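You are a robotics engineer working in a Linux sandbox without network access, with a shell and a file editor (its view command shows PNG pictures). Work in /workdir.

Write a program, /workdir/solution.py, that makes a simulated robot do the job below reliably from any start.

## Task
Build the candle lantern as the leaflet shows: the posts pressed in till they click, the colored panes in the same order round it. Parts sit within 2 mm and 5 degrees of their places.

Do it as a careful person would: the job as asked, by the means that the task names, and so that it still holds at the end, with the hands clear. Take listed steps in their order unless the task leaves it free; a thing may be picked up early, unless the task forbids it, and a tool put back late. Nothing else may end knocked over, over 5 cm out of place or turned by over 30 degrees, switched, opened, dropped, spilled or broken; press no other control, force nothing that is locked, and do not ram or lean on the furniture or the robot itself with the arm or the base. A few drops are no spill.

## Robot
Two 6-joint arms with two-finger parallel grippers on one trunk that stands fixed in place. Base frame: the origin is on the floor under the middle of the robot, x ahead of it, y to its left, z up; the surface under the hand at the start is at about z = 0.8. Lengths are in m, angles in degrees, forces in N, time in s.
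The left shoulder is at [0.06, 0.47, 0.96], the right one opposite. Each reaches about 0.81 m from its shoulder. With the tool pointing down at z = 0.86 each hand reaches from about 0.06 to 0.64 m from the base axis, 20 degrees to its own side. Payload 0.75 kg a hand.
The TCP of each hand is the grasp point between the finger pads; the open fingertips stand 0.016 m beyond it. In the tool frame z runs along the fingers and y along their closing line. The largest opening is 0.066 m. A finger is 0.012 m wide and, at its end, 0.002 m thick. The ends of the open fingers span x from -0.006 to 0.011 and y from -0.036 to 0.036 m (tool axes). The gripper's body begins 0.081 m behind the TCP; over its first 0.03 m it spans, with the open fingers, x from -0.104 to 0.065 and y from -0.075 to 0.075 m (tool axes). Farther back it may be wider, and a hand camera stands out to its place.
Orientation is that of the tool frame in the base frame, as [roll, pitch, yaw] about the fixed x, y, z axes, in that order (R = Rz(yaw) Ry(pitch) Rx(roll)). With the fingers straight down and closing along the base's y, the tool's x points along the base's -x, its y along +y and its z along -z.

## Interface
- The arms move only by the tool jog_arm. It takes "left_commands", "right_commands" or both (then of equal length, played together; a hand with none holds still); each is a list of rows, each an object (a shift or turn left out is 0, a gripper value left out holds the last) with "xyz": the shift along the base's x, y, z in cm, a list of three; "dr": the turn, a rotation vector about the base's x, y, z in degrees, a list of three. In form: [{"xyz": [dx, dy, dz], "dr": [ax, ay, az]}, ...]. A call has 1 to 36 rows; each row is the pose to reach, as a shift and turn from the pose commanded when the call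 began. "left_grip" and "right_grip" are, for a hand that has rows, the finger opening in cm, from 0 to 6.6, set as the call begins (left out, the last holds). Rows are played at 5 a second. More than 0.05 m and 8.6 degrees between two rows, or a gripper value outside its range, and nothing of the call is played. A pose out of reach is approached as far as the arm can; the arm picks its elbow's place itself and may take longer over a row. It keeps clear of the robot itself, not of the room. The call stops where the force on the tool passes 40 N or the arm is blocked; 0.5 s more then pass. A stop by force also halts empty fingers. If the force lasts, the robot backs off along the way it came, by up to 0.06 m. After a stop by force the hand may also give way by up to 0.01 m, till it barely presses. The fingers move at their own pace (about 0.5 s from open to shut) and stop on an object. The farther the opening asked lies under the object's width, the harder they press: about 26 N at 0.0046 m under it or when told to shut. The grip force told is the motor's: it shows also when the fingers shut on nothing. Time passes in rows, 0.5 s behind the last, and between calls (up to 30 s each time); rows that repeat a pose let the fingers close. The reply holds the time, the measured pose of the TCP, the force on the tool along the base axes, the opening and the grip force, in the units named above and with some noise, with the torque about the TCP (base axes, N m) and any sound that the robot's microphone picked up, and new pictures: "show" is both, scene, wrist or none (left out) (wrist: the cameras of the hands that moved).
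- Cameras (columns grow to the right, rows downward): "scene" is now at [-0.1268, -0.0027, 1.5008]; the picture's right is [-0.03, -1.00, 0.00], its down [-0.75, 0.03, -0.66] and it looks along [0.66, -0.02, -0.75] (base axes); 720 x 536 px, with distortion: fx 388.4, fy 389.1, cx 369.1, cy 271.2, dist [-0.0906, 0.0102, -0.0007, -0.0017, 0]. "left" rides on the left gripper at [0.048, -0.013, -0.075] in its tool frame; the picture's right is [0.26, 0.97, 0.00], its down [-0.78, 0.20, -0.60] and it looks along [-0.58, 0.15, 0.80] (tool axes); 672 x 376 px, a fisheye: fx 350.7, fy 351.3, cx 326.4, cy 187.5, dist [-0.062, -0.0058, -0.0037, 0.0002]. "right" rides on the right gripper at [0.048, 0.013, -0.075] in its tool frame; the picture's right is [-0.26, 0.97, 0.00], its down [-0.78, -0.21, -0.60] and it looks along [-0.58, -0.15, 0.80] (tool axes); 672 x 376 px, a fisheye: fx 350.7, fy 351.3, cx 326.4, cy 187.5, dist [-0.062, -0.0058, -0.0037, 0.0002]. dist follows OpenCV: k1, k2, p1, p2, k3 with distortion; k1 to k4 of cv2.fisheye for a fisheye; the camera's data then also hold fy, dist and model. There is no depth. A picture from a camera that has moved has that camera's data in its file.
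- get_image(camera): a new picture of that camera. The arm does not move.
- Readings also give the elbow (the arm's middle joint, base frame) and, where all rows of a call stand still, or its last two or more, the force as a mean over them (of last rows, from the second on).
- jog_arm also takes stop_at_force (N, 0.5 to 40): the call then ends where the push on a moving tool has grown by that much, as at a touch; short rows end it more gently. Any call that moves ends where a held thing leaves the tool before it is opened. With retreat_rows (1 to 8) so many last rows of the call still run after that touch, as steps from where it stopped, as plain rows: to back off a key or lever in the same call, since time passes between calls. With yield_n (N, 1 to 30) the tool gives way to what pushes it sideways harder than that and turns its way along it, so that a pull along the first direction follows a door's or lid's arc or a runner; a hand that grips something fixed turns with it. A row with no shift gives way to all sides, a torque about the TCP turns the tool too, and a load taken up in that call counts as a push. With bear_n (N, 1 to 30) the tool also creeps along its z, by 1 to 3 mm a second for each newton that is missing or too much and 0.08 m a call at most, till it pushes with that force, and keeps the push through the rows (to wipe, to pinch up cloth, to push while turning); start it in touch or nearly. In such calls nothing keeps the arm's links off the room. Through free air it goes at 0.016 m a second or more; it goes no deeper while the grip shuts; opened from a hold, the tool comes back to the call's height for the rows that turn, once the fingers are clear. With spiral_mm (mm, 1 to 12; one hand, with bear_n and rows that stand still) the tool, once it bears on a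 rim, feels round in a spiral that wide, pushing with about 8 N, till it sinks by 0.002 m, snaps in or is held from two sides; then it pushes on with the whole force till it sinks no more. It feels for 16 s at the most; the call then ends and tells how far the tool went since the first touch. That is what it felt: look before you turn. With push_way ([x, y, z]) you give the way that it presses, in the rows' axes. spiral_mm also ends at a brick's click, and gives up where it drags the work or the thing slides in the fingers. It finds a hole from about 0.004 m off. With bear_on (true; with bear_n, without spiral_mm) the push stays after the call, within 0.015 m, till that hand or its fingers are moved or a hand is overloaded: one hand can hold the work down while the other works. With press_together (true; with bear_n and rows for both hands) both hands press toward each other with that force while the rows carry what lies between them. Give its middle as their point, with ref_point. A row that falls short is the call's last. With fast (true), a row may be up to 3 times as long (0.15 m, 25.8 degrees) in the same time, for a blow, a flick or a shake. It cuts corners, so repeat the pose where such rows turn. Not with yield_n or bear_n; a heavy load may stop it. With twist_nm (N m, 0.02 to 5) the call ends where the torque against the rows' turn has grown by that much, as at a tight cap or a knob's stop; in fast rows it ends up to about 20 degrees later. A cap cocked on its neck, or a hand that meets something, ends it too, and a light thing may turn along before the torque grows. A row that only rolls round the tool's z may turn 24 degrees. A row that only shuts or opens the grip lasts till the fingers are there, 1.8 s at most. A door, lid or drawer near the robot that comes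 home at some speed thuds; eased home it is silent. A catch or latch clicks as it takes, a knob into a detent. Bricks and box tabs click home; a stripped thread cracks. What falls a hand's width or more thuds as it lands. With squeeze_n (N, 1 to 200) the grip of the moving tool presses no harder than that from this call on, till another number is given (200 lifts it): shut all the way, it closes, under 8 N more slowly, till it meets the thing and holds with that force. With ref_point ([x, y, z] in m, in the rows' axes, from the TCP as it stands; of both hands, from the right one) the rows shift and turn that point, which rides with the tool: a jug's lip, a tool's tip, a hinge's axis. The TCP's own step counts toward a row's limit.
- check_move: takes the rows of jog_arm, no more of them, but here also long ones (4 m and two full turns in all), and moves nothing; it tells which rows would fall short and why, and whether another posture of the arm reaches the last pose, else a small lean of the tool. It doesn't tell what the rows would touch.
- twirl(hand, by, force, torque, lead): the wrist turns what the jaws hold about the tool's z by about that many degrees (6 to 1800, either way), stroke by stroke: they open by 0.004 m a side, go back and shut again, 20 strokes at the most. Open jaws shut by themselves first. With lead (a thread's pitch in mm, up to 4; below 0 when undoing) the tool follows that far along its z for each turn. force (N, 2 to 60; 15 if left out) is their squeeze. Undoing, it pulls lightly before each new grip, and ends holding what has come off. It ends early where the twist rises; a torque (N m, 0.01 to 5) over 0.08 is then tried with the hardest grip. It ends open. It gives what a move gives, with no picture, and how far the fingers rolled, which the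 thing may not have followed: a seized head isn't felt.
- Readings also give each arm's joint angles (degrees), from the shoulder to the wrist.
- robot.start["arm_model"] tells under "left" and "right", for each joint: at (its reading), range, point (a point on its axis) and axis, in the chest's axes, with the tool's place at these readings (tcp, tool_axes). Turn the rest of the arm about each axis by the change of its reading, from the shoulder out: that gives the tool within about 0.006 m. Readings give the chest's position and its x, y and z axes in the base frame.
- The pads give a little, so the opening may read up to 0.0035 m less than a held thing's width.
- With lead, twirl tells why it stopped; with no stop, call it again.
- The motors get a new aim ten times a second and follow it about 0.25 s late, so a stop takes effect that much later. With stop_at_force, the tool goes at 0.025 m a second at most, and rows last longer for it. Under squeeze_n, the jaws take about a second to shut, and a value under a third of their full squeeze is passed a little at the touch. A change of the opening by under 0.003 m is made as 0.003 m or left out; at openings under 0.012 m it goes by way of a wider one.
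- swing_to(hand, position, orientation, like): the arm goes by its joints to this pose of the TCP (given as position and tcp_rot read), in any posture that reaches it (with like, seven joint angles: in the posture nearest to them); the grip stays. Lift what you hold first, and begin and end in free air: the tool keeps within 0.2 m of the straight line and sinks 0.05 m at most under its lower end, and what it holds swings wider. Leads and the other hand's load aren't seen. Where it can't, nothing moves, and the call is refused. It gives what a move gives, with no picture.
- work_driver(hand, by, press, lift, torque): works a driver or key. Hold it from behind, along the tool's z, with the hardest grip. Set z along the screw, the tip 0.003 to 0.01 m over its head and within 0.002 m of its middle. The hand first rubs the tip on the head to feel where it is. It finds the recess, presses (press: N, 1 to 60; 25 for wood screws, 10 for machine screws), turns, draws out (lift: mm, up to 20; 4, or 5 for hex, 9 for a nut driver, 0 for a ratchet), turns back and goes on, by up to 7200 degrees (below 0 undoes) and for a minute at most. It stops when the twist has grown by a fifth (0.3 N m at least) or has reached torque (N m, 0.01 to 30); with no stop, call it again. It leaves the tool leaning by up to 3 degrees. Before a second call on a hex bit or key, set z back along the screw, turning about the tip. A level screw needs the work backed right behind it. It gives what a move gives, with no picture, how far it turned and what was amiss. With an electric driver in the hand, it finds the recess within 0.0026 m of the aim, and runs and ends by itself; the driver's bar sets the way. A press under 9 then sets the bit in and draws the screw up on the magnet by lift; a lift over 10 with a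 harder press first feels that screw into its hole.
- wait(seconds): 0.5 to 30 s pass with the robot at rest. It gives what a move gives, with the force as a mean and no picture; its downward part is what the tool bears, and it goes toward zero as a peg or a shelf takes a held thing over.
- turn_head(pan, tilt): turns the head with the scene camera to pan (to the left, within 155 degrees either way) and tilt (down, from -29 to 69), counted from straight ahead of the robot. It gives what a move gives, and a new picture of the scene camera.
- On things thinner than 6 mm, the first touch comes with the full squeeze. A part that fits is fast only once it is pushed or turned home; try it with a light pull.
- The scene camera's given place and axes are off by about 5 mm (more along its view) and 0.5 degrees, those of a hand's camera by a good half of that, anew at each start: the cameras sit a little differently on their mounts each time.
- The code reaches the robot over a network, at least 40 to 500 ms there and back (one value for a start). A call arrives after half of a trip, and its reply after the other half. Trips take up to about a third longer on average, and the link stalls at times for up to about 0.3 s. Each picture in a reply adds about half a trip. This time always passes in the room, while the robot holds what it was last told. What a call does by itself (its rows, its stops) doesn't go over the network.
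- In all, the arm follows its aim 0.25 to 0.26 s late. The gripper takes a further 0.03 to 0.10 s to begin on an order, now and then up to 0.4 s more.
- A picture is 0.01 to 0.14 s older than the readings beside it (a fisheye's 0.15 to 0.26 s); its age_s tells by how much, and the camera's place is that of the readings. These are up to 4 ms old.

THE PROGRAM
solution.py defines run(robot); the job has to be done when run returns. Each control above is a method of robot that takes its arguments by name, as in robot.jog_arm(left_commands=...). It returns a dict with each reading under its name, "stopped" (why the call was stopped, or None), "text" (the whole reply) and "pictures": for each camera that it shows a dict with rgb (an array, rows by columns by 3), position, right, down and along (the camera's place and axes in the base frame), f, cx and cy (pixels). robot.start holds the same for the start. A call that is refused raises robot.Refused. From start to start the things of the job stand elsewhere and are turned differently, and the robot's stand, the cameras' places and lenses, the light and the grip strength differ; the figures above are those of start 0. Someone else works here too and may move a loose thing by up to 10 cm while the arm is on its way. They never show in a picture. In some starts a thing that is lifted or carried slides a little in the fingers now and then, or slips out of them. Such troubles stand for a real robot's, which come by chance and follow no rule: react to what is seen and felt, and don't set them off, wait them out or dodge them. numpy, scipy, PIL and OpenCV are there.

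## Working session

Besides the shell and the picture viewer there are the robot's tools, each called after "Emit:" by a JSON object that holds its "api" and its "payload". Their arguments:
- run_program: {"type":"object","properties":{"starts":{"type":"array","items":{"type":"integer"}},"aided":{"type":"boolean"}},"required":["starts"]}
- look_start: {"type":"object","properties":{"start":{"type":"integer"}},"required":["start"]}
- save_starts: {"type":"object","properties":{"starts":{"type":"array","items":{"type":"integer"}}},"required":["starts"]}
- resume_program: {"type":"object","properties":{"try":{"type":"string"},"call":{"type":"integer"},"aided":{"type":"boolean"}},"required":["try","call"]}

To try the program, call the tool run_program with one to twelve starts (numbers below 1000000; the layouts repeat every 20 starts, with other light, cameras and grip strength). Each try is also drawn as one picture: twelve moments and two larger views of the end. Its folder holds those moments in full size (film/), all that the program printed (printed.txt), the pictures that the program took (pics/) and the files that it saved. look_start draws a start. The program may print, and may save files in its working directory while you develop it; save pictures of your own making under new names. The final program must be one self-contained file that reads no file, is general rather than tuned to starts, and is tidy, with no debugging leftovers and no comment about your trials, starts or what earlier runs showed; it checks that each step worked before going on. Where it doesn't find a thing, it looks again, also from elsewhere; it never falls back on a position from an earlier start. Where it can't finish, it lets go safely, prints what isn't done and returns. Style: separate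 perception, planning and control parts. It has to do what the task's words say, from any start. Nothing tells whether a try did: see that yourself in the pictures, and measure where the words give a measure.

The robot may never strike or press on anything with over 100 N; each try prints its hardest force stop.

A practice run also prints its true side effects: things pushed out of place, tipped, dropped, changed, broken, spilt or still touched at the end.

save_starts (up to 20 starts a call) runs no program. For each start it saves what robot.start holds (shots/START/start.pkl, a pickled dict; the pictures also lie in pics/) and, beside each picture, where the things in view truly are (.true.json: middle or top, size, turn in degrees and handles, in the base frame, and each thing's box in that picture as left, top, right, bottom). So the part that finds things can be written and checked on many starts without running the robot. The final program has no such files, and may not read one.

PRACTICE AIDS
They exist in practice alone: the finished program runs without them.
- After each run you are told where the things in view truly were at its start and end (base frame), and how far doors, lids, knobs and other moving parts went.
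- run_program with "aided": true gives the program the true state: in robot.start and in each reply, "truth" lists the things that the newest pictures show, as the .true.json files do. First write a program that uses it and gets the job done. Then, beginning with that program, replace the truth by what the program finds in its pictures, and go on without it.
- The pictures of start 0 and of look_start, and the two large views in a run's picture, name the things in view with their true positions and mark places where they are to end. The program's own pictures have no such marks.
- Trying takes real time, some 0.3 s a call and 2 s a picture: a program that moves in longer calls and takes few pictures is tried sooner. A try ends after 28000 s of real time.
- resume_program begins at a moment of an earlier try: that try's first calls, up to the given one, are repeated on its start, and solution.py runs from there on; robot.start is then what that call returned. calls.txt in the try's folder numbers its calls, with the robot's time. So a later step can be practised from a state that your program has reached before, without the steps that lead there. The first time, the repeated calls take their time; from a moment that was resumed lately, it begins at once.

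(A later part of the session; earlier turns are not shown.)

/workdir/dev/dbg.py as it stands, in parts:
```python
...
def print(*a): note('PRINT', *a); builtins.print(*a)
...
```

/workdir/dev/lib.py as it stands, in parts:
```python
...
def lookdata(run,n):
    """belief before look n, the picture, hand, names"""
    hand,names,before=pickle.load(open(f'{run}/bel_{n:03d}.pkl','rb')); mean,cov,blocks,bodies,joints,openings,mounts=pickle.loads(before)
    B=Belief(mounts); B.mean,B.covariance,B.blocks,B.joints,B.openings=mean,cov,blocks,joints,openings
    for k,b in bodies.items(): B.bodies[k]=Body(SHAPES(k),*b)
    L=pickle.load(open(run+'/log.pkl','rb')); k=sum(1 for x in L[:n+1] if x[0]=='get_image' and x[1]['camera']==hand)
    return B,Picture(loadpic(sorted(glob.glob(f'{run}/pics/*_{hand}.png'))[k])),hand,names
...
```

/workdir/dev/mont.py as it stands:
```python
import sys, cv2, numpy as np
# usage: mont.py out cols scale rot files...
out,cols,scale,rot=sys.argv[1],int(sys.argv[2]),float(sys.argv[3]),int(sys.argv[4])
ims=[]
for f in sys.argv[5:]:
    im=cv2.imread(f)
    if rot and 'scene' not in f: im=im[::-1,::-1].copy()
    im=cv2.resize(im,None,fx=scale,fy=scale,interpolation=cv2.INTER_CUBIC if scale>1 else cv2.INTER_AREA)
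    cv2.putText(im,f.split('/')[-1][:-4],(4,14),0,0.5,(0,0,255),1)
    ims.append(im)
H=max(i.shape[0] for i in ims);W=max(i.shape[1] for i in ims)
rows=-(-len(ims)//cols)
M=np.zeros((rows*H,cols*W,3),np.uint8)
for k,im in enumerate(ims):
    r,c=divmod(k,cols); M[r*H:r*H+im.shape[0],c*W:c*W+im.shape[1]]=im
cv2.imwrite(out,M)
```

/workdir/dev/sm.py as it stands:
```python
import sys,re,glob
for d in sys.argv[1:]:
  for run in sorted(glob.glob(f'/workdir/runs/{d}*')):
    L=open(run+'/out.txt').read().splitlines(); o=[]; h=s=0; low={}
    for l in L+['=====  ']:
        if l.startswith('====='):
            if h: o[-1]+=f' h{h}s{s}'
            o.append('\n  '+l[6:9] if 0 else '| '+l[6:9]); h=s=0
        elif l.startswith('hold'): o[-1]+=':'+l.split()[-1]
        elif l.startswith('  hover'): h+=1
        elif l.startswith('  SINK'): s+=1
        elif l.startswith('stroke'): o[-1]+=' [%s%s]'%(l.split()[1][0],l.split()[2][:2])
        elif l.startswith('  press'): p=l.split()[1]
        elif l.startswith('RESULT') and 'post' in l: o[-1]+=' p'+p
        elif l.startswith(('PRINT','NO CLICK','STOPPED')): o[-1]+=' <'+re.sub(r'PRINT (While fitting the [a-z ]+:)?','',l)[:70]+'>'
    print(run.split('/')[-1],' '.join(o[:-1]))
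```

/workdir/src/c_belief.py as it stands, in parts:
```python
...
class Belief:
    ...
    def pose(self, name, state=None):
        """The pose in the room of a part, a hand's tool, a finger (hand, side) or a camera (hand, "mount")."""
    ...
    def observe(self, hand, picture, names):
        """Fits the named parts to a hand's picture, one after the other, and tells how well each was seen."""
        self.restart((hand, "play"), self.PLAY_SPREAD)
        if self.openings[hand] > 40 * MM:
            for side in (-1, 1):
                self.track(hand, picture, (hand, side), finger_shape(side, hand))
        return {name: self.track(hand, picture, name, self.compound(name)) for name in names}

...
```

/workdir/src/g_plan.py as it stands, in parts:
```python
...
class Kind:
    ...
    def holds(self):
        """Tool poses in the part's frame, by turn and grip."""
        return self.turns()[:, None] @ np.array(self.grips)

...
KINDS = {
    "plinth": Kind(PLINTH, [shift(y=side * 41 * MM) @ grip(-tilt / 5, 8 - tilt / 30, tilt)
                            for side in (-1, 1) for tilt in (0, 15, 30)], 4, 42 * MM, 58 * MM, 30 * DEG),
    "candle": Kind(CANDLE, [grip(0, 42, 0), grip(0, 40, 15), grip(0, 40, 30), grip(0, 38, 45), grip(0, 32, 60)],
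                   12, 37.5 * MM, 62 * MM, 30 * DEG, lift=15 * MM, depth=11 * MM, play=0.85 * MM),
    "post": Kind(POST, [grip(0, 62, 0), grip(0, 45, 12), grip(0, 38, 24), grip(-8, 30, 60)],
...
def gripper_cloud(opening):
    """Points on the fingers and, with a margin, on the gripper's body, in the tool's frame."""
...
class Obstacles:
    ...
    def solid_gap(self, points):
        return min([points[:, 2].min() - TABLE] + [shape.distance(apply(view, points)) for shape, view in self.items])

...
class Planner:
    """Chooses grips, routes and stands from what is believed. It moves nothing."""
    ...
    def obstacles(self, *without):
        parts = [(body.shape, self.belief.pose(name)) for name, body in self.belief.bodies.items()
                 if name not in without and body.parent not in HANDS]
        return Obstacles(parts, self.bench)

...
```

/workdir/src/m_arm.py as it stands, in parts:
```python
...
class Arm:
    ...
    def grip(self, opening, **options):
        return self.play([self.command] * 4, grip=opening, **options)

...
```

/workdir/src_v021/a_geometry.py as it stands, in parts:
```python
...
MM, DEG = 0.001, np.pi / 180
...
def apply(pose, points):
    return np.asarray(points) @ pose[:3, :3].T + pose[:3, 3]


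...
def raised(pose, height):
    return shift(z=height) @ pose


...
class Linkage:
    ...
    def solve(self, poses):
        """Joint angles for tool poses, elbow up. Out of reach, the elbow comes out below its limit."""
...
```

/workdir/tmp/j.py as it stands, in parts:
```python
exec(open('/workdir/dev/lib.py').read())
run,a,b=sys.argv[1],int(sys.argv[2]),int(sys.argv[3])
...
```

Emit:
{"api": "run_program", "payload": {"starts": [11,21,38,39,35,30,34,37], "aided": true}}

```text
start 11: the program ran to its end; ended at 653 s after 318 calls; force stops 0; side effects: none; picture: runs/022_start11/film.png
truly, at the start (base frame, m): lantern plinth middle [0.355, -0.042, 0.809], turned -101.0 degrees; votive candle middle [0.314, 0.208, 0.832], turned 125.0 degrees; blue pane middle [0.353, -0.391, 0.857], turned -93.0 degrees; pink pane middle [0.452, -0.397, 0.857], turned -93.0 degrees; yellow pane middle [0.303, -0.388, 0.857], turned -93.0 degrees; green pane middle [0.403, -0.394, 0.857], turned -93.0 degrees; lantern top middle [0.306, -0.25, 0.836], turned 93.0 degrees; grooved post middle [0.435, 0.326, 0.87], turned -90.0 degrees; grooved post middle [0.435, 0.256, 0.87], turned -90.0 degrees; grooved post middle [0.435, 0.186, 0.87], turned -90.0 degrees; grooved post middle [0.434, 0.116, 0.87], turned -90.0 degrees; self-inking stamp middle [0.55, 0.12, 0.835], turned -90.0 degrees; post board middle [0.38, 0.222, 0.81], turned -90.0 degrees; pane board middle [0.381, -0.328, 0.81], turned -93.0 degrees; open ink pad middle [0.555, 0.01, 0.807], turned -90.0 degrees; rubber stamp middle [0.55, 0.2, 0.834], turned -90.0 degrees
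truly, at the end (base frame, m): lantern plinth middle [0.342, -0.011, 0.809], turned -94.0 degrees; votive candle middle [0.341, -0.012, 0.831], turned 37.0 degrees; blue pane middle [0.294, -0.007, 0.867], turned 85.0 degrees; pink pane middle [0.338, -0.059, 0.867], turned -4.0 degrees; yellow pane middle [0.346, 0.036, 0.867], turned -4.0 degrees; green pane middle [0.39, -0.015, 0.867], turned -94.0 degrees; lantern top middle [0.341, -0.012, 0.947], turned -94.0 degrees; grooved post middle [0.297, 0.04, 0.869], turned 176.0 degrees; grooved post middle [0.393, 0.033, 0.869], turned 177.0 degrees; grooved post middle [0.291, -0.056, 0.869], turned 86.0 degrees; grooved post middle [0.387, -0.063, 0.869], turned 86.0 degrees; card blank middle [0.57, 0.655, 0.8], turned -94.0 degrees; pane board middle [0.38, -0.328, 0.81], turned -94.0 degrees; gift tag middle [0.58, 0.515, 0.8], turned -84.0 degrees; gift tag middle [0.57, 0.435, 0.8], turned -95.0 degrees; paper creaser middle [0.574, 0.365, 0.803], turned -86.0 degrees
END 653.2 left []

start 21: the program ran to its end; ended at 746 s after 350 calls; force stops 0; side effects: lantern top is still touched; picture: runs/022_start21/film.png
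truly, at the start (base frame, m): lantern plinth middle [0.459, 0.122, 0.809], turned 3.0 degrees; votive candle middle [0.468, 0.259, 0.828], turned -130.0 degrees; blue pane middle [0.416, -0.214, 0.857], turned -89.0 degrees; pink pane middle [0.516, -0.212, 0.857], turned -89.0 degrees; yellow pane middle [0.366, -0.215, 0.857], turned -89.0 degrees; green pane middle [0.466, -0.213, 0.857], turned -89.0 degrees; lantern top middle [0.426, -0.046, 0.836], turned -163.0 degrees; grooved post middle [0.467, 0.541, 0.87], turned -87.0 degrees; grooved post middle [0.471, 0.471, 0.87], turned -87.0 degrees; grooved post middle [0.475, 0.401, 0.87], turned -87.0 degrees; grooved post middle [0.479, 0.331, 0.87], turned -87.0 degrees; pane board middle [0.44, -0.148, 0.81], turned -89.0 degrees; self-inking stamp middle [0.6, 0.27, 0.835], turned -90.0 degrees; post board middle [0.418, 0.433, 0.81], turned -87.0 degrees; leaflet middle [0.658, -0.14, 0.933], turned -90.0 degrees; open ink pad middle [0.605, 0.16, 0.807], turned -90.0 degrees
truly, at the end (base frame, m): lantern plinth middle [0.393, 0.1, 0.809], turned 180.0 degrees; votive candle middle [0.394, 0.1, 0.831], turned 134.0 degrees; blue pane middle [0.441, 0.1, 0.867], turned 90.0 degrees; pink pane middle [0.393, 0.148, 0.867], turned 0.0 degrees; yellow pane middle [0.393, 0.051, 0.867], turned 180.0 degrees; green pane middle [0.345, 0.1, 0.867], turned -90.0 degrees; lantern top middle [0.281, -0.597, 1.063], turned -179.0 degrees; grooved post middle [0.345, 0.148, 0.869], turned 89.0 degrees; grooved post middle [0.441, 0.148, 0.869], turned -180.0 degrees; grooved post middle [0.345, 0.052, 0.869], turned 180.0 degrees; grooved post middle [0.441, 0.052, 0.869], turned -180.0 degrees; post board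 middle [0.417, 0.433, 0.81], turned -87.0 degrees; gift tag middle [0.62, 0.585, 0.8], turned -95.0 degrees; paper creaser middle [0.624, 0.515, 0.803], turned -86.0 degrees; rubber stamp middle [0.6, 0.43, 0.834], turned -90.0 degrees; gift tag middle [0.63, 0.665, 0.8], turned -84.0 degrees
truly, parts that move: calculator two key slides from 0 (shut) to 2 (open) mm: -0 at the start, -0 to -0 on the way, -0 at the end; calculator zero key slides from 0 (shut) to 2 (open) mm: -0 at the start, -0 to -0 on the way, -0 at the end
While fitting the top: the plinth is not where it was.
While fitting the top: the plinth is not where it was.
While fitting the top: the plinth is not where it was.
While fitting the top: the plinth is not where it was.
While fitting the top: the plinth is not where it was.
END 746.3 left ['top']

start 38: the program ran to its end; ended at 1158 s after 705 calls; force stops 0; side effects: lantern pink is still touched; picture: runs/022_start38/film.png
truly, at the start (base frame, m): lantern plinth middle [0.352, 0.117, 0.809], turned -155.0 degrees; votive candle middle [0.281, 0.25, 0.832], turned 76.0 degrees; blue pane middle [0.338, -0.25, 0.857], turned -88.0 degrees; pink pane middle [0.438, -0.247, 0.857], turned -88.0 degrees; yellow pane middle [0.288, -0.251, 0.857], turned -88.0 degrees; green pane middle [0.388, -0.249, 0.857], turned -88.0 degrees; lantern top middle [0.396, -0.111, 0.836], turned -107.0 degrees; grooved post middle [0.431, 0.487, 0.87], turned -89.0 degrees; grooved post middle [0.432, 0.417, 0.87], turned -89.0 degrees; grooved post middle [0.433, 0.347, 0.87], turned -89.0 degrees; grooved post middle [0.434, 0.277, 0.87], turned -89.0 degrees; pane board middle [0.361, -0.184, 0.81], turned -88.0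 degrees; leaflet middle [0.608, -0.14, 0.933], turned -90.0 degrees; post board middle [0.378, 0.381, 0.81], turned -89.0 degrees; self-inking stamp middle [0.55, 0.27, 0.835], turned -90.0 degrees; open ink pad middle [0.555, 0.16, 0.807], turned -90.0 degrees
truly, at the end (base frame, m): lantern plinth middle [0.338, 0.06, 0.809], turned -171.0 degrees; votive candle middle [0.338, 0.061, 0.831], turned 82.0 degrees; blue pane middle [0.338, -0.25, 0.857], turned -88.0 degrees; pink pane middle [0.217, -0.056, 0.824], turned 53.0 degrees; yellow pane middle [0.288, -0.251, 0.857], turned -88.0 degrees; green pane middle [0.388, -0.249, 0.857], turned -88.0 degrees; lantern top middle [0.396, -0.111, 0.836], turned -107.0 degrees; grooved post middle [0.299, 0.004, 0.869], turned -80.0 degrees; grooved post middle [0.283, 0.099, 0.869], turned -80.0 degrees; grooved post middle [0.394, 0.02, 0.869], turned -80.0 degrees; grooved post middle [0.378, 0.115, 0.869], turned -80.0 degrees; post board middle [0.377, 0.382, 0.81], turned -89.0 degrees; gift tag middle [0.57, 0.585, 0.8], turned -95.0 degrees; paper creaser middle [0.574, 0.515, 0.803], turned -86.0 degrees; rubber stamp middle [0.55, 0.43, 0.834], turned -90.0 degrees; gift tag middle [0.58, 0.665, 0.8], turned -84.0 degrees
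While fitting the pink pane: the pink pane does not go in.
While fitting the pink pane: the pink pane does not go in.
While fitting the pink pane: the pink pane does not go in.
While fitting the pink pane: the right arm was stopped: stopped in row 34 (right hand): the held thing left the tool; the commanded pose is now the measured one.
While fitting the pink pane: the pink pane cannot be found.
END 1158.1 left ['pink pane', 'blue pane', 'green pane', 'yellow pane', 'top']

start 39: the program ran to its end; ended at 861 s after 404 calls; force stops 0; side effects: lantern top is still touched; picture: runs/022_start39/film.png
truly, at the start (base frame, m): lantern plinth middle [0.527, 0.084, 0.809], turned -27.0 degrees; votive candle middle [0.453, 0.225, 0.832], turned -140.0 degrees; blue pane middle [0.503, -0.279, 0.857], turned -88.0 degrees; pink pane middle [0.603, -0.275, 0.857], turned -88.0 degrees; yellow pane middle [0.453, -0.281, 0.857], turned -88.0 degrees; green pane middle [0.553, -0.277, 0.857], turned -88.0 degrees; lantern top middle [0.543, -0.09, 0.836], turned -6.0 degrees; grooved post middle [0.576, 0.475, 0.87], turned -90.0 degrees; grooved post middle [0.575, 0.405, 0.87], turned -90.0 degrees; grooved post middle [0.575, 0.335, 0.87], turned -90.0 degrees; grooved post middle [0.574, 0.265, 0.87], turned -90.0 degrees; pane board middle [0.526, -0.213, 0.81], turned -88.0 degrees
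truly, at the end (base frame, m): lantern plinth middle [0.485, 0.06, 0.809], turned 177.0 degrees; votive candle middle [0.484, 0.06, 0.831], turned -127.0 degrees; blue pane middle [0.533, 0.058, 0.867], turned 87.0 degrees; pink pane middle [0.488, 0.108, 0.867], turned -3.0 degrees; yellow pane middle [0.482, 0.012, 0.867], turned 177.0 degrees; green pane middle [0.437, 0.063, 0.867], turned -94.0 degrees; lantern top middle [0.274, -0.599, 1.063], turned -1.0 degrees; grooved post middle [0.44, 0.111, 0.869], turned -3.0 degrees; grooved post middle [0.536, 0.105, 0.869], turned 177.0 degrees; grooved post middle [0.434, 0.015, 0.869], turned 177.0 degrees; grooved post middle [0.53, 0.01, 0.869], turned 177.0 degrees; post board middle [0.519, 0.371, 0.81], turned -90.0 degrees
truly, parts that move: calculator two key slides from 0 (shut) to 2 (open) mm: -0 at the start, -0 to -0 on the way, -0 at the end; calculator zero key slides from 0 (shut) to 2 (open) mm: -0 at the start, -0 to -0 on the way, -0 at the end
While fitting the candle: the candle has been moved.
While fitting the top: the plinth is not where it was.
While fitting the top: the plinth is not where it was.
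While fitting the top: the plinth is not where it was.
While fitting the top: the plinth is not where it was.
While fitting the top: the plinth is not where it was.
END 860.5 left ['top']

start 35: the program ran to its end; ended at 697 s after 371 calls; force stops 0; side effects: none; picture: runs/022_start35/film.png
truly, at the start (base frame, m): lantern plinth middle [0.424, 0.091, 0.809], turned -33.0 degrees; votive candle middle [0.379, 0.397, 0.832], turned -40.0 degrees; blue pane middle [0.389, -0.29, 0.857], turned -93.0 degrees; pink pane middle [0.489, -0.295, 0.857], turned -93.0 degrees; yellow pane middle [0.339, -0.287, 0.857], turned -93.0 degrees; green pane middle [0.439, -0.292, 0.857], turned -93.0 degrees; lantern top middle [0.459, -0.097, 0.836], turned -107.0 degrees; grooved post middle [0.454, 0.484, 0.87], turned -90.0 degrees; grooved post middle [0.454, 0.414, 0.87], turned -90.0 degrees; grooved post middle [0.454, 0.344, 0.87], turned -90.0 degrees; grooved post middle [0.455, 0.274, 0.87], turned -90.0 degrees; pane board middle [0.417, -0.226, 0.81], turned -93.0 degrees; post board middle [0.399, 0.379, 0.81], turned -90.0 degrees; self-inking stamp middle [0.6, 0.22, 0.835], turned -90.0 degrees; rubber stamp middle [0.6, 0.3, 0.834], turned -90.0 degrees; open ink pad middle [0.605, 0.11, 0.807], turned -90.0 degrees
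truly, at the end (base frame, m): lantern plinth middle [0.385, 0.057, 0.809], turned 6.0 degrees; votive candle middle [0.385, 0.057, 0.831], turned 145.0 degrees; blue pane middle [0.433, 0.063, 0.867], turned -84.0 degrees; pink pane middle [0.507, 0.125, 0.801], turned -74.0 degrees; green pane middle [0.337, 0.052, 0.867], turned -84.0 degrees; lantern top middle [0.385, 0.057, 0.947], turned -84.0 degrees; grooved post middle [0.438, 0.014, 0.869], turned -84.0 degrees; grooved post middle [0.342, 0.005, 0.869], turned 6.0 degrees; grooved post middle [0.428, 0.11, 0.869], turned 5.0 degrees; grooved post middle [0.333, 0.1, 0.869], turned 6.0 degrees; post board middle [0.399, 0.379, 0.81], turned -90.0 degrees; gift tag middle [0.62, 0.535, 0.8], turned -95.0 degrees; gift tag middle [0.63, 0.615, 0.8], turned -84.0 degrees; paper creaser middle [0.624, 0.465, 0.803], turned -86.0 degrees
END 696.8 left []

start 30: the program ran to its end; ended at 224 s after 66 calls; force stops 0; side effects: none; picture: runs/022_start30/film.png
truly, at the start (base frame, m): lantern plinth middle [0.491, 0.028, 0.809], turned 167.0 degrees; votive candle middle [0.645, 0.41, 0.831], turned -149.0 degrees; blue pane middle [0.506, -0.367, 0.857], turned -92.0 degrees; pink pane middle [0.606, -0.371, 0.857], turned -92.0 degrees; yellow pane middle [0.456, -0.365, 0.857], turned -92.0 degrees; green pane middle [0.556, -0.369, 0.857], turned -92.0 degrees; lantern top middle [0.526, -0.169, 0.836], turned -104.0 degrees; grooved post middle [0.585, 0.415, 0.87], turned -90.0 degrees; grooved post middle [0.585, 0.345, 0.87], turned -90.0 degrees; grooved post middle [0.585, 0.275, 0.87], turned -90.0 degrees; grooved post middle [0.585, 0.205, 0.87], turned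 -90.0 degrees; pane board middle [0.533, -0.303, 0.81], turned -92.0 degrees
truly, at the end (base frame, m): lantern plinth middle [0.491, 0.028, 0.809], turned 167.0 degrees; votive candle middle [0.645, 0.41, 0.831], turned -149.0 degrees; blue pane middle [0.506, -0.367, 0.857], turned -92.0 degrees; pink pane middle [0.606, -0.371, 0.857], turned -92.0 degrees; yellow pane middle [0.456, -0.365, 0.857], turned -92.0 degrees; green pane middle [0.556, -0.369, 0.857], turned -92.0 degrees; lantern top middle [0.526, -0.169, 0.836], turned -104.0 degrees; grooved post middle [0.585, 0.415, 0.87], turned -90.0 degrees; grooved post middle [0.585, 0.345, 0.87], turned -90.0 degrees; grooved post middle [0.585, 0.275, 0.87], turned -90.0 degrees; grooved post middle [0.585, 0.205, 0.87], turned -90.0 degrees
While fitting the candle: the candle is out of reach.
While fitting the candle: the candle is out of reach.
While fitting the candle: the candle is out of reach.
While fitting the candle: the candle is out of reach.
While fitting the candle: the candle is out of reach.
END 223.6 left ['candle', 'first post', 'second post', 'third post', 'fourth post', 'pink pane', 'blue pane', 'green pane', 'yellow pane', 'top']

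start 34: the program ran to its end; ended at 741 s after 336 calls; force stops 0; side effects: none; picture: runs/022_start34/film.png
truly, at the start (base frame, m): lantern plinth middle [0.443, -0.063, 0.809], turned 122.0 degrees; votive candle middle [0.469, 0.328, 0.832], turned -109.0 degrees; blue pane middle [0.455, -0.435, 0.857], turned -90.0 degrees; pink pane middle [0.555, -0.435, 0.857], turned -90.0 degrees; yellow pane middle [0.405, -0.435, 0.857], turned -90.0 degrees; green pane middle [0.505, -0.435, 0.857], turned -90.0 degrees; lantern top middle [0.4, -0.237, 0.836], turned 5.0 degrees; grooved post middle [0.536, 0.312, 0.87], turned -90.0 degrees; grooved post middle [0.536, 0.242, 0.87], turned -90.0 degrees; grooved post middle [0.536, 0.172, 0.87], turned -90.0 degrees; grooved post middle [0.536, 0.102, 0.87], turned -90.0 degrees; pane board middle [0.48, -0.37, 0.81], turned -90.0 degrees; card blank middle [0.67, 0.605, 0.8], turned -94.0 degrees; booklet middle [0.69, 0.765, 0.801], turned -87.0 degrees; gift tag middle [0.68, 0.465, 0.8], turned -84.0 degrees; gift tag middle [0.67, 0.385, 0.8], turned -95.0 degrees
truly, at the end (base frame, m): lantern plinth middle [0.44, -0.089, 0.809], turned -88.0 degrees; votive candle middle [0.44, -0.09, 0.831], turned -32.0 degrees; blue pane middle [0.438, -0.041, 0.867], turned -178.0 degrees; pink pane middle [0.392, -0.091, 0.867], turned 92.0 degrees; yellow pane middle [0.488, -0.087, 0.867], turned -88.0 degrees; green pane middle [0.442, -0.138, 0.867], turned -178.0 degrees; lantern top middle [0.441, -0.089, 0.947], turned 2.0 degrees; grooved post middle [0.39, -0.043, 0.869], turned -177.0 degrees; grooved post middle [0.486, -0.039, 0.869], turned 92.0 degrees; grooved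 post middle [0.394, -0.139, 0.869], turned 92.0 degrees; grooved post middle [0.49, -0.135, 0.869], turned 3.0 degrees; pane board middle [0.479, -0.37, 0.81], turned -90.0 degrees
END 740.7 left []

start 37: the program ran to its end; ended at 761 s after 384 calls; force stops 0; side effects: lantern top is still touched; picture: runs/022_start37/film.png
truly, at the start (base frame, m): lantern plinth middle [0.498, 0.087, 0.809], turned -24.0 degrees; votive candle middle [0.364, 0.262, 0.829], turned -156.0 degrees; blue pane middle [0.459, -0.26, 0.857], turned -89.0 degrees; pink pane middle [0.559, -0.258, 0.857], turned -89.0 degrees; yellow pane middle [0.409, -0.261, 0.857], turned -89.0 degrees; green pane middle [0.509, -0.259, 0.857], turned -89.0 degrees; lantern top middle [0.434, -0.117, 0.836], turned 39.0 degrees; grooved post middle [0.535, 0.465, 0.87], turned -90.0 degrees; grooved post middle [0.535, 0.395, 0.87], turned -90.0 degrees; grooved post middle [0.535, 0.325, 0.87], turned -90.0 degrees; grooved post middle [0.535, 0.255, 0.87], turned -90.0 degrees; pane board middle [0.483, -0.194, 0.81], turned -89.0 degrees; post board middle [0.48, 0.36, 0.81], turned -90.0 degrees; self-inking stamp middle [0.65, 0.22, 0.835], turned -90.0 degrees; rubber stamp middle [0.65, 0.3, 0.834], turned -90.0 degrees; open ink pad middle [0.655, 0.11, 0.807], turned -90.0 degrees
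truly, at the end (base frame, m): lantern plinth middle [0.442, 0.045, 0.809], turned 87.0 degrees; votive candle middle [0.443, 0.044, 0.831], turned 14.0 degrees; blue pane middle [0.44, -0.004, 0.867], turned -3.0 degrees; pink pane middle [0.49, 0.042, 0.867], turned -93.0 degrees; yellow pane middle [0.394, 0.047, 0.867], turned -93.0 degrees; green pane middle [0.444, 0.092, 0.867], turned -3.0 degrees; lantern top middle [0.284, -0.606, 1.061], turned 0.0 degrees; grooved post middle [0.493, 0.09, 0.869], turned -4.0 degrees; grooved post middle [0.488, -0.006, 0.869], turned 87.0 degrees; grooved post middle [0.397, 0.095, 0.869], turned -93.0 degrees; grooved post middle [0.392, -0.001, 0.869], turned 87.0 degrees; post board middle [0.479, 0.361, 0.81], turned -90.0 degrees
truly, parts that move: calculator two key slides from 0 (shut) to 2 (open) mm: -0 at the start, -0 to -0 on the way, -0 at the end; calculator zero key slides from 0 (shut) to 2 (open) mm: -0 at the start, -0 to -0 on the way, -0 at the end
While fitting the top: the plinth is not where it was.
While fitting the top: the plinth is not where it was.
While fitting the top: the plinth is not where it was.
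While fitting the top: the plinth is not where it was.
While fitting the top: the plinth is not where it was.
END 760.8 left ['top']
```

```bash
cd /workdir; python3 dev/sm.py 022 | sed -E 's/(\| top <[^>]*> ){2,}/.. /g' | cut -c1-420; awk '/===== pink/,/===== blue/' runs/022_start35/out.txt | cut -c1-190
```

```text
022_start11 | can [lpl]:0 h2s1 | fir:24 p12 h6s2 | sec:0 p12 h2s1 | thi:0 p20 h4s1 | fou:0 p8 h5s1 | pin:0 h2s1 | blu:0 h2s1 | gre:15 h4s1 | yel:35 h7s1 | top:0 <END 653.2 left []> h2s1
022_start21 | can:0 h2s1 | fir:0 p8 h9s2 | sec:0 p8 h3s2 | thi:0 p20 h5s1 | fou:12 p12 h6s1 | pin [lth]:35 h3s1 | blu:35 h6s1 | gre [lse]:35 h2s1 | yel:43 h8s2 | top:45 < the plinth is not where it was.> .. <END 746.3 left ['top']>
022_start30 | can < the candle is out of reach.> | can < the candle is out of reach.> | can < the candle is out of reach.> | can < the candle is out of reach.> | can < the candle is out of reach.> <END 223.6 left ['candle', 'first post', 'second post', 'third post', '>
022_start34 | can:30 h2s1 | fir:12 p16 h2s1 | sec:12 p12 h3s1 | thi [rfi] [rse]:12 p20 h2s1 | fou:12 p20 h8s2 | pin [rfo]:0 h2s1 | blu:15 h5s2 | gre:0 h2s1 | yel:25 h2s1 | top:15 <END 740.7 left []> h2s1
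022_start35 | can:15 h2s1 | fir:0 p8 h6s1 | sec:0 p16 h3s1 | thi:0 p20 h3s1 | fou:12 p12 h4s1 | pin [lfi]:43 h28s13 | blu:43 h2s1 | gre:25 h2s1 | yel:25 h4s2 | top:25 <END 696.8 left []> h2s1
022_start37 | can [lpl]:0 h6s1 | fir:0 p16 h3s1 | sec:0 p16 h13s2 | thi:0 p8 h8s3 | fou:12 p8 h4s1 | pin [lfi]:35 h12s1 | blu:25 h2s1 | gre:43 h6s1 | yel [lse]:25 h2s1 | top:36 < the plinth is not where it was.> .. <END 760.8 left ['top']>
022_start38 | can:0 h2s1 | fir:0 p8 h7s2 | sec:0 p8 h6s3 | thi:0 p12 h2s1 | fou:0 p16 h3s1 | pin [rfo]:43 < the pink pane does not go in.> h77s8 | pin < the pink pane does not go in.> h86s3 | pin < the pink pane does not go in.> h62s9 | pin <STOPPED time_s: 1115.3> < the right arm was stopped: stopped in row 34 (right hand): the held t> | pin < the pink pane cannot be found.> <END 1158.1 left ['pink pane', 'blue pane
022_start39 | can [lpl] [lpl]:0 < the candle has been moved.> | can:15 h5s2 | fir:0 p12 h4s1 | sec:0 p8 h7s2 | thi:0 p8 h7s3 | fou:12 p16 h5s1 | pin [lfi]:35 h2s1 | blu:35 h6s1 | gre [lse] [lfo]:35 h2s1 | yel:43 h2s1 | top:45 < the plinth is not where it was.> .. <END 860.5 left ['top']>
===== pink pane
  look 162 right plinth:587/0.94 post mat:74/0.74 pane mat:19/0.89
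  look 164 right plinth:700/0.93 post mat:70/0.73 pane mat:118/0.77
stroke left first post [-3.  0. 62.] mm [  0.  -0. 180.] deg [431.49  93.85 818.18] mm [ -0.2   0.1 -32.8] deg [384.85  48.61 818.  ] mm [ 0.   0.  12.2] deg
  look 168 left plinth:546/0.90
  look 170 left plinth:603/0.92
reach first post [ 0.78 -1.79  0.46] mm [ 0.2  0.  -0.1] deg
gripped #172 t356 F [-1.0, 0.7, -0.1] w 0.0151 
slid #173 t359 F [-0.3, 4.6, 0.3] w 0.0151 
[390.21  53.28 818.  ] mm [ 0.   0.  12.5] deg
slid more #175 t361 F [0.6, -0.9, 0.6] w 0.0151 
[389.09  51.4  818.  ] mm [ 0.  0. 13.] deg
  look 180 left plinth:509/0.92 post mat:55/0.98 pane mat:39/0.79
slid to [387.58  50.12 818.38] mm [-0.2 -0.  11.9] deg goal [384.85  48.61 818.  ] mm [ 0.   0.  12.2] deg
hold pink pane [-25.81   0.    88.05] mm [  0. -43.   0.] deg tilt 43
  look 183 right pink pane:108/0.93 green pane:81/0.94 blue pane:73/0.99
  look 185 right pink pane:110/0.94 green pane:81/0.98 blue pane:88/0.99
reach pink pane [-0.65  0.06  1.58] mm [-0.3 -0.3  0.1] deg
gripped #187 t394 F [3.7, 0.6, -0.8] w 0.0019 
  look 189 right pink pane:115/0.95
held [-2.23 -0.24  1.11] mm [-0.   0.3 -0. ] deg
  look 192 right pink pane:113/0.92 plinth:225/0.95
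  look 194 right pink pane:111/0.95 plinth:54/0.98
  look 196 right pink pane:114/0.95 plinth:96/0.98
  hover [[3.75, 0.51, 9.46], [3.73, -1.31, 9.2]] side 2.39 dq [ 0.38 -0.77  1.57 -0.79 -0.76  0.93]
  look 198 right pink pane:114/0.96 plinth:126/0.94
  hover [[1.46, -0.1, 2.7], [1.46, -0.56, 2.85]] side 1.18 dq [ 0.1  -0.06 -0.22  0.    0.21  0.  ]
  look 200 right pink pane:114/0.96 plinth:119/0.98
  hover [[0.95, 0.38, 3.03], [0.95, -0.04, 3.26]] side 0.43 dq [-0.01 -0.33  0.55  0.   -0.3   0.33]
  SINK [0. 0.] [[1.24, -0.77, 2.11], [1.22, 0.69, 3.26]] F [2.1 6.1 2.9] free 1.2 q [ 74.72  42.05  49.3  -47.82  70.19  69.66]
  look 203 right pink pane:114/0.94 plinth:128/0.97
  hover [[0.83, -0.29, 2.09], [0.83, -0.13, 2.4]] side 1.24 dq [ 0.1   0.34 -0.83  0.    0.66  0.  ]
  look 205 right pink pane:114/0.94 plinth:125/0.99
  hover [[0.15, -0.03, 1.95], [0.15, 0.13, 2.35]] side 0.34 dq [ 0.03  0.31 -0.78  0.    0.56  0.  ]
  SINK [0. 0.] [[0.34, -0.1, 1.14], [0.33, 0.97, 2.32]] F [ 1.4 10.5  3.2] free 1.3 q [ 74.98  42.45  48.75 -48.15  70.75  69.98]
  look 208 right pink pane:113/0.96 plinth:118/0.97
  hover [[0.9, -0.79, 2.74], [0.9, -0.92, 3.26]] side 1.27 dq [ 0.09 -0.05  0.    0.    0.11  0.33]
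  look 210 right pink pane:113/0.93 plinth:125/0.97
  hover [[0.26, 0.47, 2.49], [0.26, -0.06, 3.01]] side 0.19 dq [-0.02 -0.25  0.33  0.   -0.11  0.  ]
  SINK [-0.46 -0.53] [[0.31, -0.43, 1.08], [0.29, 0.77, 2.42]] F [ 1.6 10.7  2. ] free 0.5 q [ 74.99  42.07  49.48 -48.29  70.32  70.22]
  look 213 right pink pane:113/0.96 plinth:118/0.98
  hover [[1.54, 0.3, 3.7], [1.54, -0.17, 4.46]] side 1.25 dq [0.1  0.04 0.03 0.   0.13 0.  ]
  look 215 right pink pane:113/0.91 plinth:125/0.96
  hover [[0.5, 0.75, 2.74], [0.49, 0.79, 3.47]] side 0.30 dq [ 0.03  0.21 -0.46  0.    0.49  0.  ]
  SINK [0. 0.] [[0.37, -0.36, 0.39], [0.34, 1.3, 1.97]] F [ 2.8 11.2  3.6] free 0.8 q [ 75.05  42.1   49.62 -48.46  70.15  70.07]
  look 218 right pink pane:113/0.96 plinth:123/0.98
  hover [[0.06, 0.39, 3.34], [0.06, 0.2, 3.86]] side 0.60 dq [ 0.05  0.26 -0.44  0.    0.3   0.  ]
  look 220 right pink pane:113/0.96 plinth:124/1.00
  hover [[-0.06, 1.24, 2.92], [-0.06, 0.96, 3.5]] side 0.10 dq [-0.01  0.01 -0.06  0.    0.14  0.  ]
  SINK [-0.53  0.46] [[-0.06, 0.03, 1.16], [-0.07, 1.12, 2.28]] F [ 2.2 10.1  3.8] free 0.5 q [ 75.03  42.48  48.65 -48.06  70.88  69.86]
  look 223 right pink pane:112/0.96 plinth:107/0.93
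  hover [[2.17, -0.55, 5.22], [2.16, -0.9, 5.95]] side 1.58 dq [ 0.13  0.31 -0.22  0.    0.24  0.  ]
  look 225 right pink pane:113/0.95 plinth:103/0.97
  hover [[0.64, 0.02, 6.19], [0.64, -0.68, 6.89]] side 0.75 dq [-0.06  0.14  0.28  0.   -0.33  0.  ]
  look 227 right pink pane:113/0.96 plinth:118/0.96
  hover [[1.09, -0.35, 3.76], [1.08, -1.06, 4.46]] side 0.04 dq [-0.   -0.06  0.25  0.   -0.27  0.  ]
  SINK [ 0.53 -0.46] [[1.39, -1.04, 1.08], [1.37, 0.02, 2.46]] F [1.9 9.1 3. ] free 0.4 q [ 74.89  42.38  48.91 -48.19  70.65  69.87]
  look 230 right pink pane:113/0.96 plinth:126/1.00
  hover [[1.87, -0.31, 2.16], [1.87, -0.65, 2.53]] side 1.75 dq [ 0.14  0.12 -0.41  0.    0.27  0.  ]
  look 232 right pink pane:112/0.96 plinth:126/0.97
  hover [[0.66, 0.74, 2.68], [0.66, 0.5, 3.02]] side 0.14 dq [-0.01  0.09 -0.25  0.    0.14  0.  ]
  SINK [0.46 0.53] [[-0.47, 0.78, -3.19], [-0.49, 2.35, -2.76]] F [ 3.  10.9  0.1] free 0.2 q [ 74.93  42.87  48.58 -47.6   70.58  69.49]
  look 235 right pink pane:112/0.91 plinth:113/0.92
  hover [[-0.15, 1.14, 5.81], [-0.15, 0.56, 6.61]] side 0.83 dq [-0.06 -0.24  0.89  0.   -0.5   0.33]
  look 237 right pink pane:112/0.95 plinth:126/0.95
  hover [[-0.72, -0.22, 2.77], [-0.73, -0.77, 3.39]] side 0.04 dq [ 0.    0.02 -0.06  0.   -0.08  0.  ]
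  SINK [-0.99 -0.07] [[-0.77, -0.65, 0.95], [-0.78, 0.35, 2.08]] F [ 1.9 10.3  3.8] free 0.7 q [ 75.02  41.96  49.62 -48.11  70.45  70.31]
  look 240 right pink pane:111/0.95 plinth:116/0.97
  hover [[1.77, -1.89, 2.85], [1.77, -2.23, 3.38]] side 2.16 dq [ 0.18  0.21 -0.43  0.    0.32  0.  ]
  look 242 right pink pane:112/0.94 plinth:119/0.97
  hover [[0.35, -0.37, 3.98], [0.35, -0.88, 4.63]] side 0.45 dq [-0.04  0.    0.15  0.   -0.13  0.  ]
  SINK [ 0.07 -0.99] [[0.67, -1.55, 0.88], [0.65, -0.4, 2.21]] F [ 2.  11.3  2.9] free 1.2 q [ 74.91  42.04  49.56 -48.24  70.38  70.11]
  look 245 right pink pane:112/0.96 plinth:118/0.97
  hover [[0.27, -1.92, 2.9], [0.27, -2.18, 3.54]] side 1.37 dq [ 0.1   0.07 -0.15  0.    0.08  0.28]
  look 247 right pink pane:112/0.96 plinth:127/0.96
  hover [[-0.79, -0.54, 2.12], [-0.79, -0.82, 2.64]] side 0.31 dq [-0.03 -0.02 -0.14  0.    0.11  0.  ]
  SINK [-0.92 -1.05] [[-0.59, -1.78, 0.78], [-0.61, -0.81, 1.81]] F [ 2.1 10.8  2.7] free 1.9 q [ 74.97  41.78  49.91 -48.07  70.46  70.33]
  look 250 right pink pane:112/0.94 plinth:105/0.94
  hover [[-0.18, -0.47, 6.57], [-0.19, -1.07, 7.33]] side 1.35 dq [ 0.09  0.03  0.54  0.   -0.35  0.38]
  look 252 right pink pane:112/0.96 plinth:128/0.96
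  hover [[-1.21, 0.06, 2.12], [-1.21, -0.43, 2.75]] side 0.44 dq [ 0.04 -0.09  0.02  0.    0.02  0.  ]
  SINK [-1.98 -0.13] [[-1.41, -0.21, 0.8], [-1.42, 0.7, 1.94]] F [ 2.  11.3  3.3] free 1.4 q [ 75.14  42.04  49.5  -48.15  70.63  70.44]
  look 255 right pink pane:112/0.95 plinth:117/0.95
  hover [[1.83, -2.26, 2.75], [1.83, -3.05, 3.27]] side 1.38 dq [ 0.11 -0.19  0.28  0.   -0.18  0.  ]
  look 257 right pink pane:112/0.96 plinth:120/0.96
  hover [[-0.0, -1.48, 2.52], [-0.01, -1.86, 3.07]] side 0.73 dq [-0.06 -0.03 -0.03  0.   -0.04  0.  ]
  look 259 right pink pane:112/0.94 plinth:109/0.96
  hover [[0.71, -1.19, 4.62], [0.7, -1.77, 5.26]] side 0.30 dq [-0.03 -0.01  0.27  0.   -0.17  0.  ]
  SINK [ 0.13 -1.98] [[0.91, -2.45, 0.61], [0.89, -1.33, 1.91]] F [ 2.1 10.1  3.4] free 0.7 q [ 74.87  41.72  50.14 -48.3   70.16  70.3 ]
  look 262 right pink pane:112/0.94 plinth:122/0.99
  hover [[-0.37, 1.74, 3.72], [-0.37, 1.59, 4.42]] side 0.37 dq [-0.02 -0.07  0.22  0.    0.01  0.27]
  SINK [-1.05  0.92] [[-2.15, 1.68, -5.32], [-2.17, 3.04, -4.91]] F [ 2.8 10.5  0.3] free 0.6 q [ 75.09  42.63  49.34 -47.71  70.32  70.38]
  look 264 right pink pane:112/0.94 plinth:164/0.96
  seen [[-1.33, 1.78, -5.43], [-1.36, 3.37, -4.1]]
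lowered #265 t504 F [-4.2, -6.0, 12.5] w 0.0019 
[[-0.18, 9.98, -49.11], [-0.32, 11.98, -44.69]] release 0.022
  look 269 right plinth:295/0.95 pink pane:25/0.96
RESULT pink pane Sighting(points=25, match=0.96) [ 0.18 -0.87  2.08] mm [ 1.5 -0.3  4.8] deg ('true', [0.507, 0.125, 0.801], -74.0, 90, ('rel', [128.4, 54.9, -66.0]))
===== blue pane
```

```bash
cd /workdir && awk '/===== pink/,0' runs/022_start38/out.txt | cut -c1-190 | head -48; head -22 runs/022_start39/out.txt | cut -c1-250
```

```text
===== pink pane
  look 166 right plinth:536/0.93 post mat:83/0.70 pane mat:28/0.93
  look 168 right plinth:499/0.95 post mat:84/0.90 pane mat:100/0.98
stroke right fourth post [-3.  0. 62.] mm [  0.  -0. 180.] deg [357.7  112.93 818.38] mm [  0.1   0.1 114.8] deg [346.24  53.03 818.  ] mm [ 0.   0.  99.8] deg
  look 171 right plinth:306/0.93
  look 173 right plinth:364/0.91
reach fourth post [-0.5  -1.07 -2.87] mm [ 0.1 -0.  -0.3] deg
gripped #175 t322 F [5.6, 9.1, 2.3] w 0.0151 
slid #176 t324 F [-1.3, -0.4, 0.7] w 0.0151 
[344.37  55.83 818.  ] mm [  0.    0.  100.4] deg
slid more #178 t326 F [0.3, 0.2, -0.5] w 0.0151 
[344.22  54.64 818.  ] mm [  0.    0.  100.1] deg
  look 183 right plinth:457/0.92 post mat:81/0.72 pane mat:65/0.95
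slid to [344.07  54.21 818.3 ] mm [  0.1  -0.  100.1] deg goal [346.24  53.03 818.  ] mm [ 0.   0.  99.8] deg
hold pink pane [25.81 -0.   88.05] mm [ 66.   -0.  167.5] deg tilt 43
  look 186 right pink pane:101/0.88 green pane:112/0.98 blue pane:81/0.98
  look 188 right pink pane:107/0.85 green pane:104/0.97 blue pane:93/0.96
reach pink pane [-0.23 -0.18  1.39] mm [ 0.2 -0.3  0. ] deg
gripped #190 t360 F [2.7, 1.3, 0.4] w 0.0018 
  look 192 right pink pane:97/0.90
held [1.35 2.69 1.3 ] mm [ 0.4  0.7 -2.1] deg
  look 195 right pink pane:98/0.87 plinth:143/0.97
  look 197 right pink pane:96/0.86 plinth:117/0.97
  look 199 right pink pane:96/0.80 plinth:170/0.96
  hover [[-1.57, -1.3, 6.77], [-1.59, -2.72, 6.92]] side 0.28 dq [ 0.01 -0.22 -0.14  0.    0.5  -0.27]
  look 201 right pink pane:97/0.88 plinth:165/0.94
  hover [[-1.24, 1.17, 7.9], [-1.25, -0.17, 7.71]] side 0.68 dq [ 0.06 -0.07  0.76  0.   -0.6   0.  ]
  look 203 right pink pane:95/0.85 plinth:173/0.94
  hover [[-0.28, 0.85, 5.85], [-0.28, 0.12, 6.11]] side 0.13 dq [-0.01  0.16  0.21  0.   -0.29  0.  ]
  SINK [0. 0.] [[-2.27, -1.82, 5.7], [-2.3, -0.27, 4.52]] F [ 2.2 10.   6.3] free 2.4 q [ 76.53  42.6   44.24 -35.91  74.44  69.88]
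  look 206 right pink pane:96/0.93 plinth:177/0.98
  hover [[0.19, 1.3, 6.87], [0.17, -0.39, 7.74]] side 2.78 dq [ 0.09 -1.11  3.18 -0.81 -2.37  1.13]
  look 208 right pink pane:94/0.88 plinth:178/0.97
  hover [[-1.09, 0.99, 6.39], [-1.1, -0.04, 5.75]] side 0.53 dq [ 0.02 -0.32  1.09  0.   -0.86  0.32]
  look 210 right pink pane:95/0.88 plinth:169/0.95
  hover [[-1.7, 0.66, 8.04], [-1.71, -0.42, 6.58]] side 1.50 dq [-0.25 -0.02  0.33  0.98 -0.39 -0.52]
  look 212 right pink pane:95/0.88 plinth:171/0.96
  hover [[-1.72, 0.46, 7.67], [-1.73, -0.19, 6.66]] side 1.34 dq [ 0.11  0.08  0.5   0.   -0.27  0.27]
  look 214 right pink pane:95/0.88 plinth:172/0.93
  hover [[-1.85, -0.7, 7.14], [-1.88, -1.33, 5.12]] side 2.48 dq [-0.34  0.38 -0.83  1.4   0.62 -1.14]
  look 216 right pink pane:96/0.85 plinth:166/0.96
  hover [[-1.63, 0.58, 6.75], [-1.64, 0.33, 5.89]] side 1.66 dq [ 0.13  0.34 -0.12  0.    0.15  0.28]
  look 218 right pink pane:95/0.88 plinth:182/0.97
  hover [[-0.02, 1.38, 5.97], [-0.03, 0.2, 5.74]] side 0.40 dq [-0.03 -0.22  0.88  0.   -0.76  0.  ]
  SINK [0.41 0.57] [[-0.65, -0.82, 5.6], [-0.66, -0.33, 4.53]] F [0.5 8.9 6.1] free 3.0 q [ 76.82  41.8   46.7  -37.2   72.99  71.72]
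  look 221 right pink pane:96/0.91 plinth:169/0.95
  hover [[-1.44, -0.42, 7.7], [-1.45, -0.55, 6.08]] side 1.25 dq [-0.29  0.06  0.07  0.99 -0.04  0.  ]
  look 223 right pink pane:95/0.88 plinth:172/0.95
===== candle
survey {'post mat': '[530.04 376.37 808.  ] mm [ 0.  0. -1.] deg', 'pane mat': '[ 533.71 -206.91  808.  ] mm [0. 0. 3.] deg', 'plinth': '[534.22  87.18 818.  ] mm [ 0.  0. 65.] deg', 'top': '[547.04 -84.64 808.  ] mm [ 0.  0. -6.] deg', 'yellow pane'
  look 8 left plinth:228/0.98 post mat:52/0.94 pane mat:24/0.96
  look 10 left plinth:226/0.97 post mat:51/1.00 pane mat:76/0.88
  look 12 left candle:73/0.86
  look 14 left candle:72/0.88
inspected [451.14 225.82 804.68] mm [ 0.3 -0.  12. ] deg
stroke left plinth [ 3. 41.  8.] mm [ 0. -0.  0.] deg [525.18  86.31 818.  ] mm [  0.1  -0.1 -26.6] deg [480.88 110.22 818.  ] mm [0.  0.  3.4] deg
  look 16 left plinth:150/1.00
  look 18 left plinth:176/1.00
reach plinth [-0.14  1.72 -1.93] mm [-0.1 -0.  -0.1] deg
gripped #20 t64 F [3.9, -4.1, 2.3] w 0.0409 
slid #21 t67 F [6.0, -3.8, 0.6] w 0.0409 
[484.51 112.98 818.  ] mm [0.  0.  3.2] deg
slid more #23 t69 F [-3.2, 1.4, 0.4] w 0.0409 
[482.1  114.62 818.  ] mm [0.  0.  4.1] deg
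  look 28 left plinth:224/0.97 post mat:36/0.94 pane mat:23/0.91
slid to [482.74 113.92 818.09] mm [ 0.1 -0.1  3.9] deg goal [480.88 110.22 818.  ] mm [0.  0.  3.4] deg
stroke left plinth [ 3. 41.  8.] mm [ 0. -0.  0.] deg [482.74 113.92 818.09] mm [ 0.1 -0.1  3.9] deg [481.24 131.9  818.  ] mm [0.  0.  3.9] deg
  look 30 left plinth:150/0.97
  look 32 left plinth:178/0.98
reach plinth [0.49 0.   1.02] mm [ 0.   0.1 -0.4] deg
```

```bash
cd /workdir && head -12 runs/022_start30/out.txt | cut -c1-200; sed -n 22,45p runs/022_start39/out.txt | cut -c1-200; cat > tmp/v.py <<'E'
exec(open('/workdir/dev/lib.py').read())
B,pic,h,names=lookdata('runs/022_start30',14); B.observe(h,pic,names); P=Planner(B); K=B.linkages[h]
print({k:(B.pose(k)[:3,3]*1000).round() for k in B.bodies})
kind=replace(KINDS['candle'],grips=[grip(a,hh,t) for a,hh,t in ((0,42,0),(0,50,0),(-4,50,0),(0,42,7),(0,50,7),(0,50,12),(0,40,15),(0,50,15),(0,52,20))])
T=B.pose('candle')@kind.holds(); ob=P.obstacles('candle'); cl=gripper_cloud(kind.opening)
print('elbow'); print((K.solve(raised(T,.015))[...,2]/DEG).round())
print('gap'); print(np.array([[ob.solid_gap(apply(t,cl))/MM for t in row] for row in T]).round())
E
python3 tmp/v.py; python3 dev/mont.py tmp/a.png 2 0.6 0 runs/022_start30/ov_012_left.jpg runs/022_start30/ov_014_left.jpg $(ls runs/022_start39/ov_0{4,5}*_left.jpg | head -4)
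```

```text
===== candle
survey {'post mat': '[542.83 314.05 808.  ] mm [0. 0. 0.] deg', 'pane mat': '[ 549.28 -304.9   808.  ] mm [ 0.  0. -2.] deg', 'plinth': '[500.51  27.14 818.  ] mm [ 0.  0. 78.] deg', 'top': '[ 538.74 
  look 7 left plinth:207/1.00 post mat:52/1.00 pane mat:36/0.92
  look 9 left plinth:218/1.00 post mat:54/1.00 pane mat:80/0.89
  look 11 left candle:56/0.93 fourth post:75/0.87 third post:92/0.97
  look 13 left candle:76/0.96 fourth post:92/0.85 third post:49/0.84
inspected [646.84 412.22 803.2 ] mm [ -0.7   4.2 -14. ] deg
PRINT While fitting the candle: the candle is out of reach.
===== candle
survey {'post mat': '[542.39 313.94 808.  ] mm [0. 0. 1.] deg', 'pane mat': '[ 549.62 -305.47  808.  ] mm [ 0.  0. -2.] deg', 'plinth': '[500.03  28.93 818.  ] mm [ 0.  0. 77.] deg', 'top': '[ 539.32 
  look 20 left plinth:207/0.99 post mat:50/1.00 pane mat:34/0.94
  look 22 left plinth:208/1.00 post mat:58/0.98 pane mat:81/0.93
reach plinth [0.49 0.   1.02] mm [ 0.   0.1 -0.4] deg
gripped #34 t96 F [-1.2, -0.4, -0.2] w 0.0409 
slid #35 t98 F [-0.4, -2.2, 0.1] w 0.0409 
[477.91 123.48 818.  ] mm [0. 0. 3.] deg
slid more #37 t100 F [-3.8, 4.9, 0.0] w 0.0409 
[478.29 131.46 818.  ] mm [0.  0.  3.6] deg
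  look 42 left plinth:220/0.97 post mat:54/0.96 pane mat:19/0.95
slid to [478.52 130.93 818.14] mm [ 0.  -0.1  3.7] deg goal [481.24 131.9  818.  ] mm [0.  0.  3.9] deg
hold candle [ 3.  0. 42.] mm [ 0. -0.  0.] deg tilt 0
  look 44 left candle:101/0.76 plinth:112/0.98
  look 46 left candle:130/0.08 plinth:153/0.97
PRINT While fitting the candle: the candle has been moved.
===== candle
survey {'post mat': '[530.03 373.56 808.  ] mm [0. 0. 0.] deg', 'pane mat': '[ 535.28 -205.24  808.  ] mm [0. 0. 4.] deg', 'plinth': '[486.13 132.19 818.  ] mm [0. 0. 4.] deg', 'top': '[546.87 -84.91 
  look 53 left plinth:209/0.97 post mat:119/0.97 pane mat:19/0.95
  look 55 left plinth:247/1.00 post mat:86/0.95 pane mat:78/0.79
  look 57 left candle:73/0.95 first post:100/0.94 second post:123/0.96
  look 59 left candle:71/0.86 first post:158/0.95 second post:115/0.90
inspected [509.81 295.92 806.41] mm [0.1 0.1 8. ] deg
hold candle [ 2.9   0.   40.78] mm [  0. -15.   0.] deg tilt 15
  look 61 left candle:112/0.92 first post:163/0.93 second post:188/0.95
  look 63 left candle:139/0.91 first post:213/0.94 second post:317/0.92
reach candle [-0.13  0.12  0.84] mm [ 0.1  0.1 -0. ] deg
gripped #65 t177 F [1.0, -0.7, -0.2] w 0.0357 Traceback (most recent call last):
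  File "/workdir/tmp/v.py", line 2, in <module>
    B,pic,h,names=lookdata('runs/022_start30',14); B.observe(h,pic,names); P=Planner(B); K=B.linkages[h]
                  ~~~~~~~~^^^^^^^^^^^^^^^^^^^^^^^
  File "<string>", line 35, in lookdata
FileNotFoundError: [Errno 2] No such file or directory: 'runs/022_start30/bel_014.pkl'
[ WARN:0@0.011] global loadsave.cpp:275 findDecoder imread_('runs/022_start30/ov_012_left.jpg'): can't open/read file: check file path/integrity
Traceback (most recent call last):
  File "/workdir/dev/mont.py", line 8, in <module>
    im=cv2.resize(im,None,fx=scale,fy=scale,interpolation=cv2.INTER_CUBIC if scale>1 else cv2.INTER_AREA)
cv2.error: OpenCV(4.12.0) /io/opencv/modules/imgproc/src/resize.cpp:4208: error: (-215:Assertion failed) !ssize.empty() in function 'resize'
```

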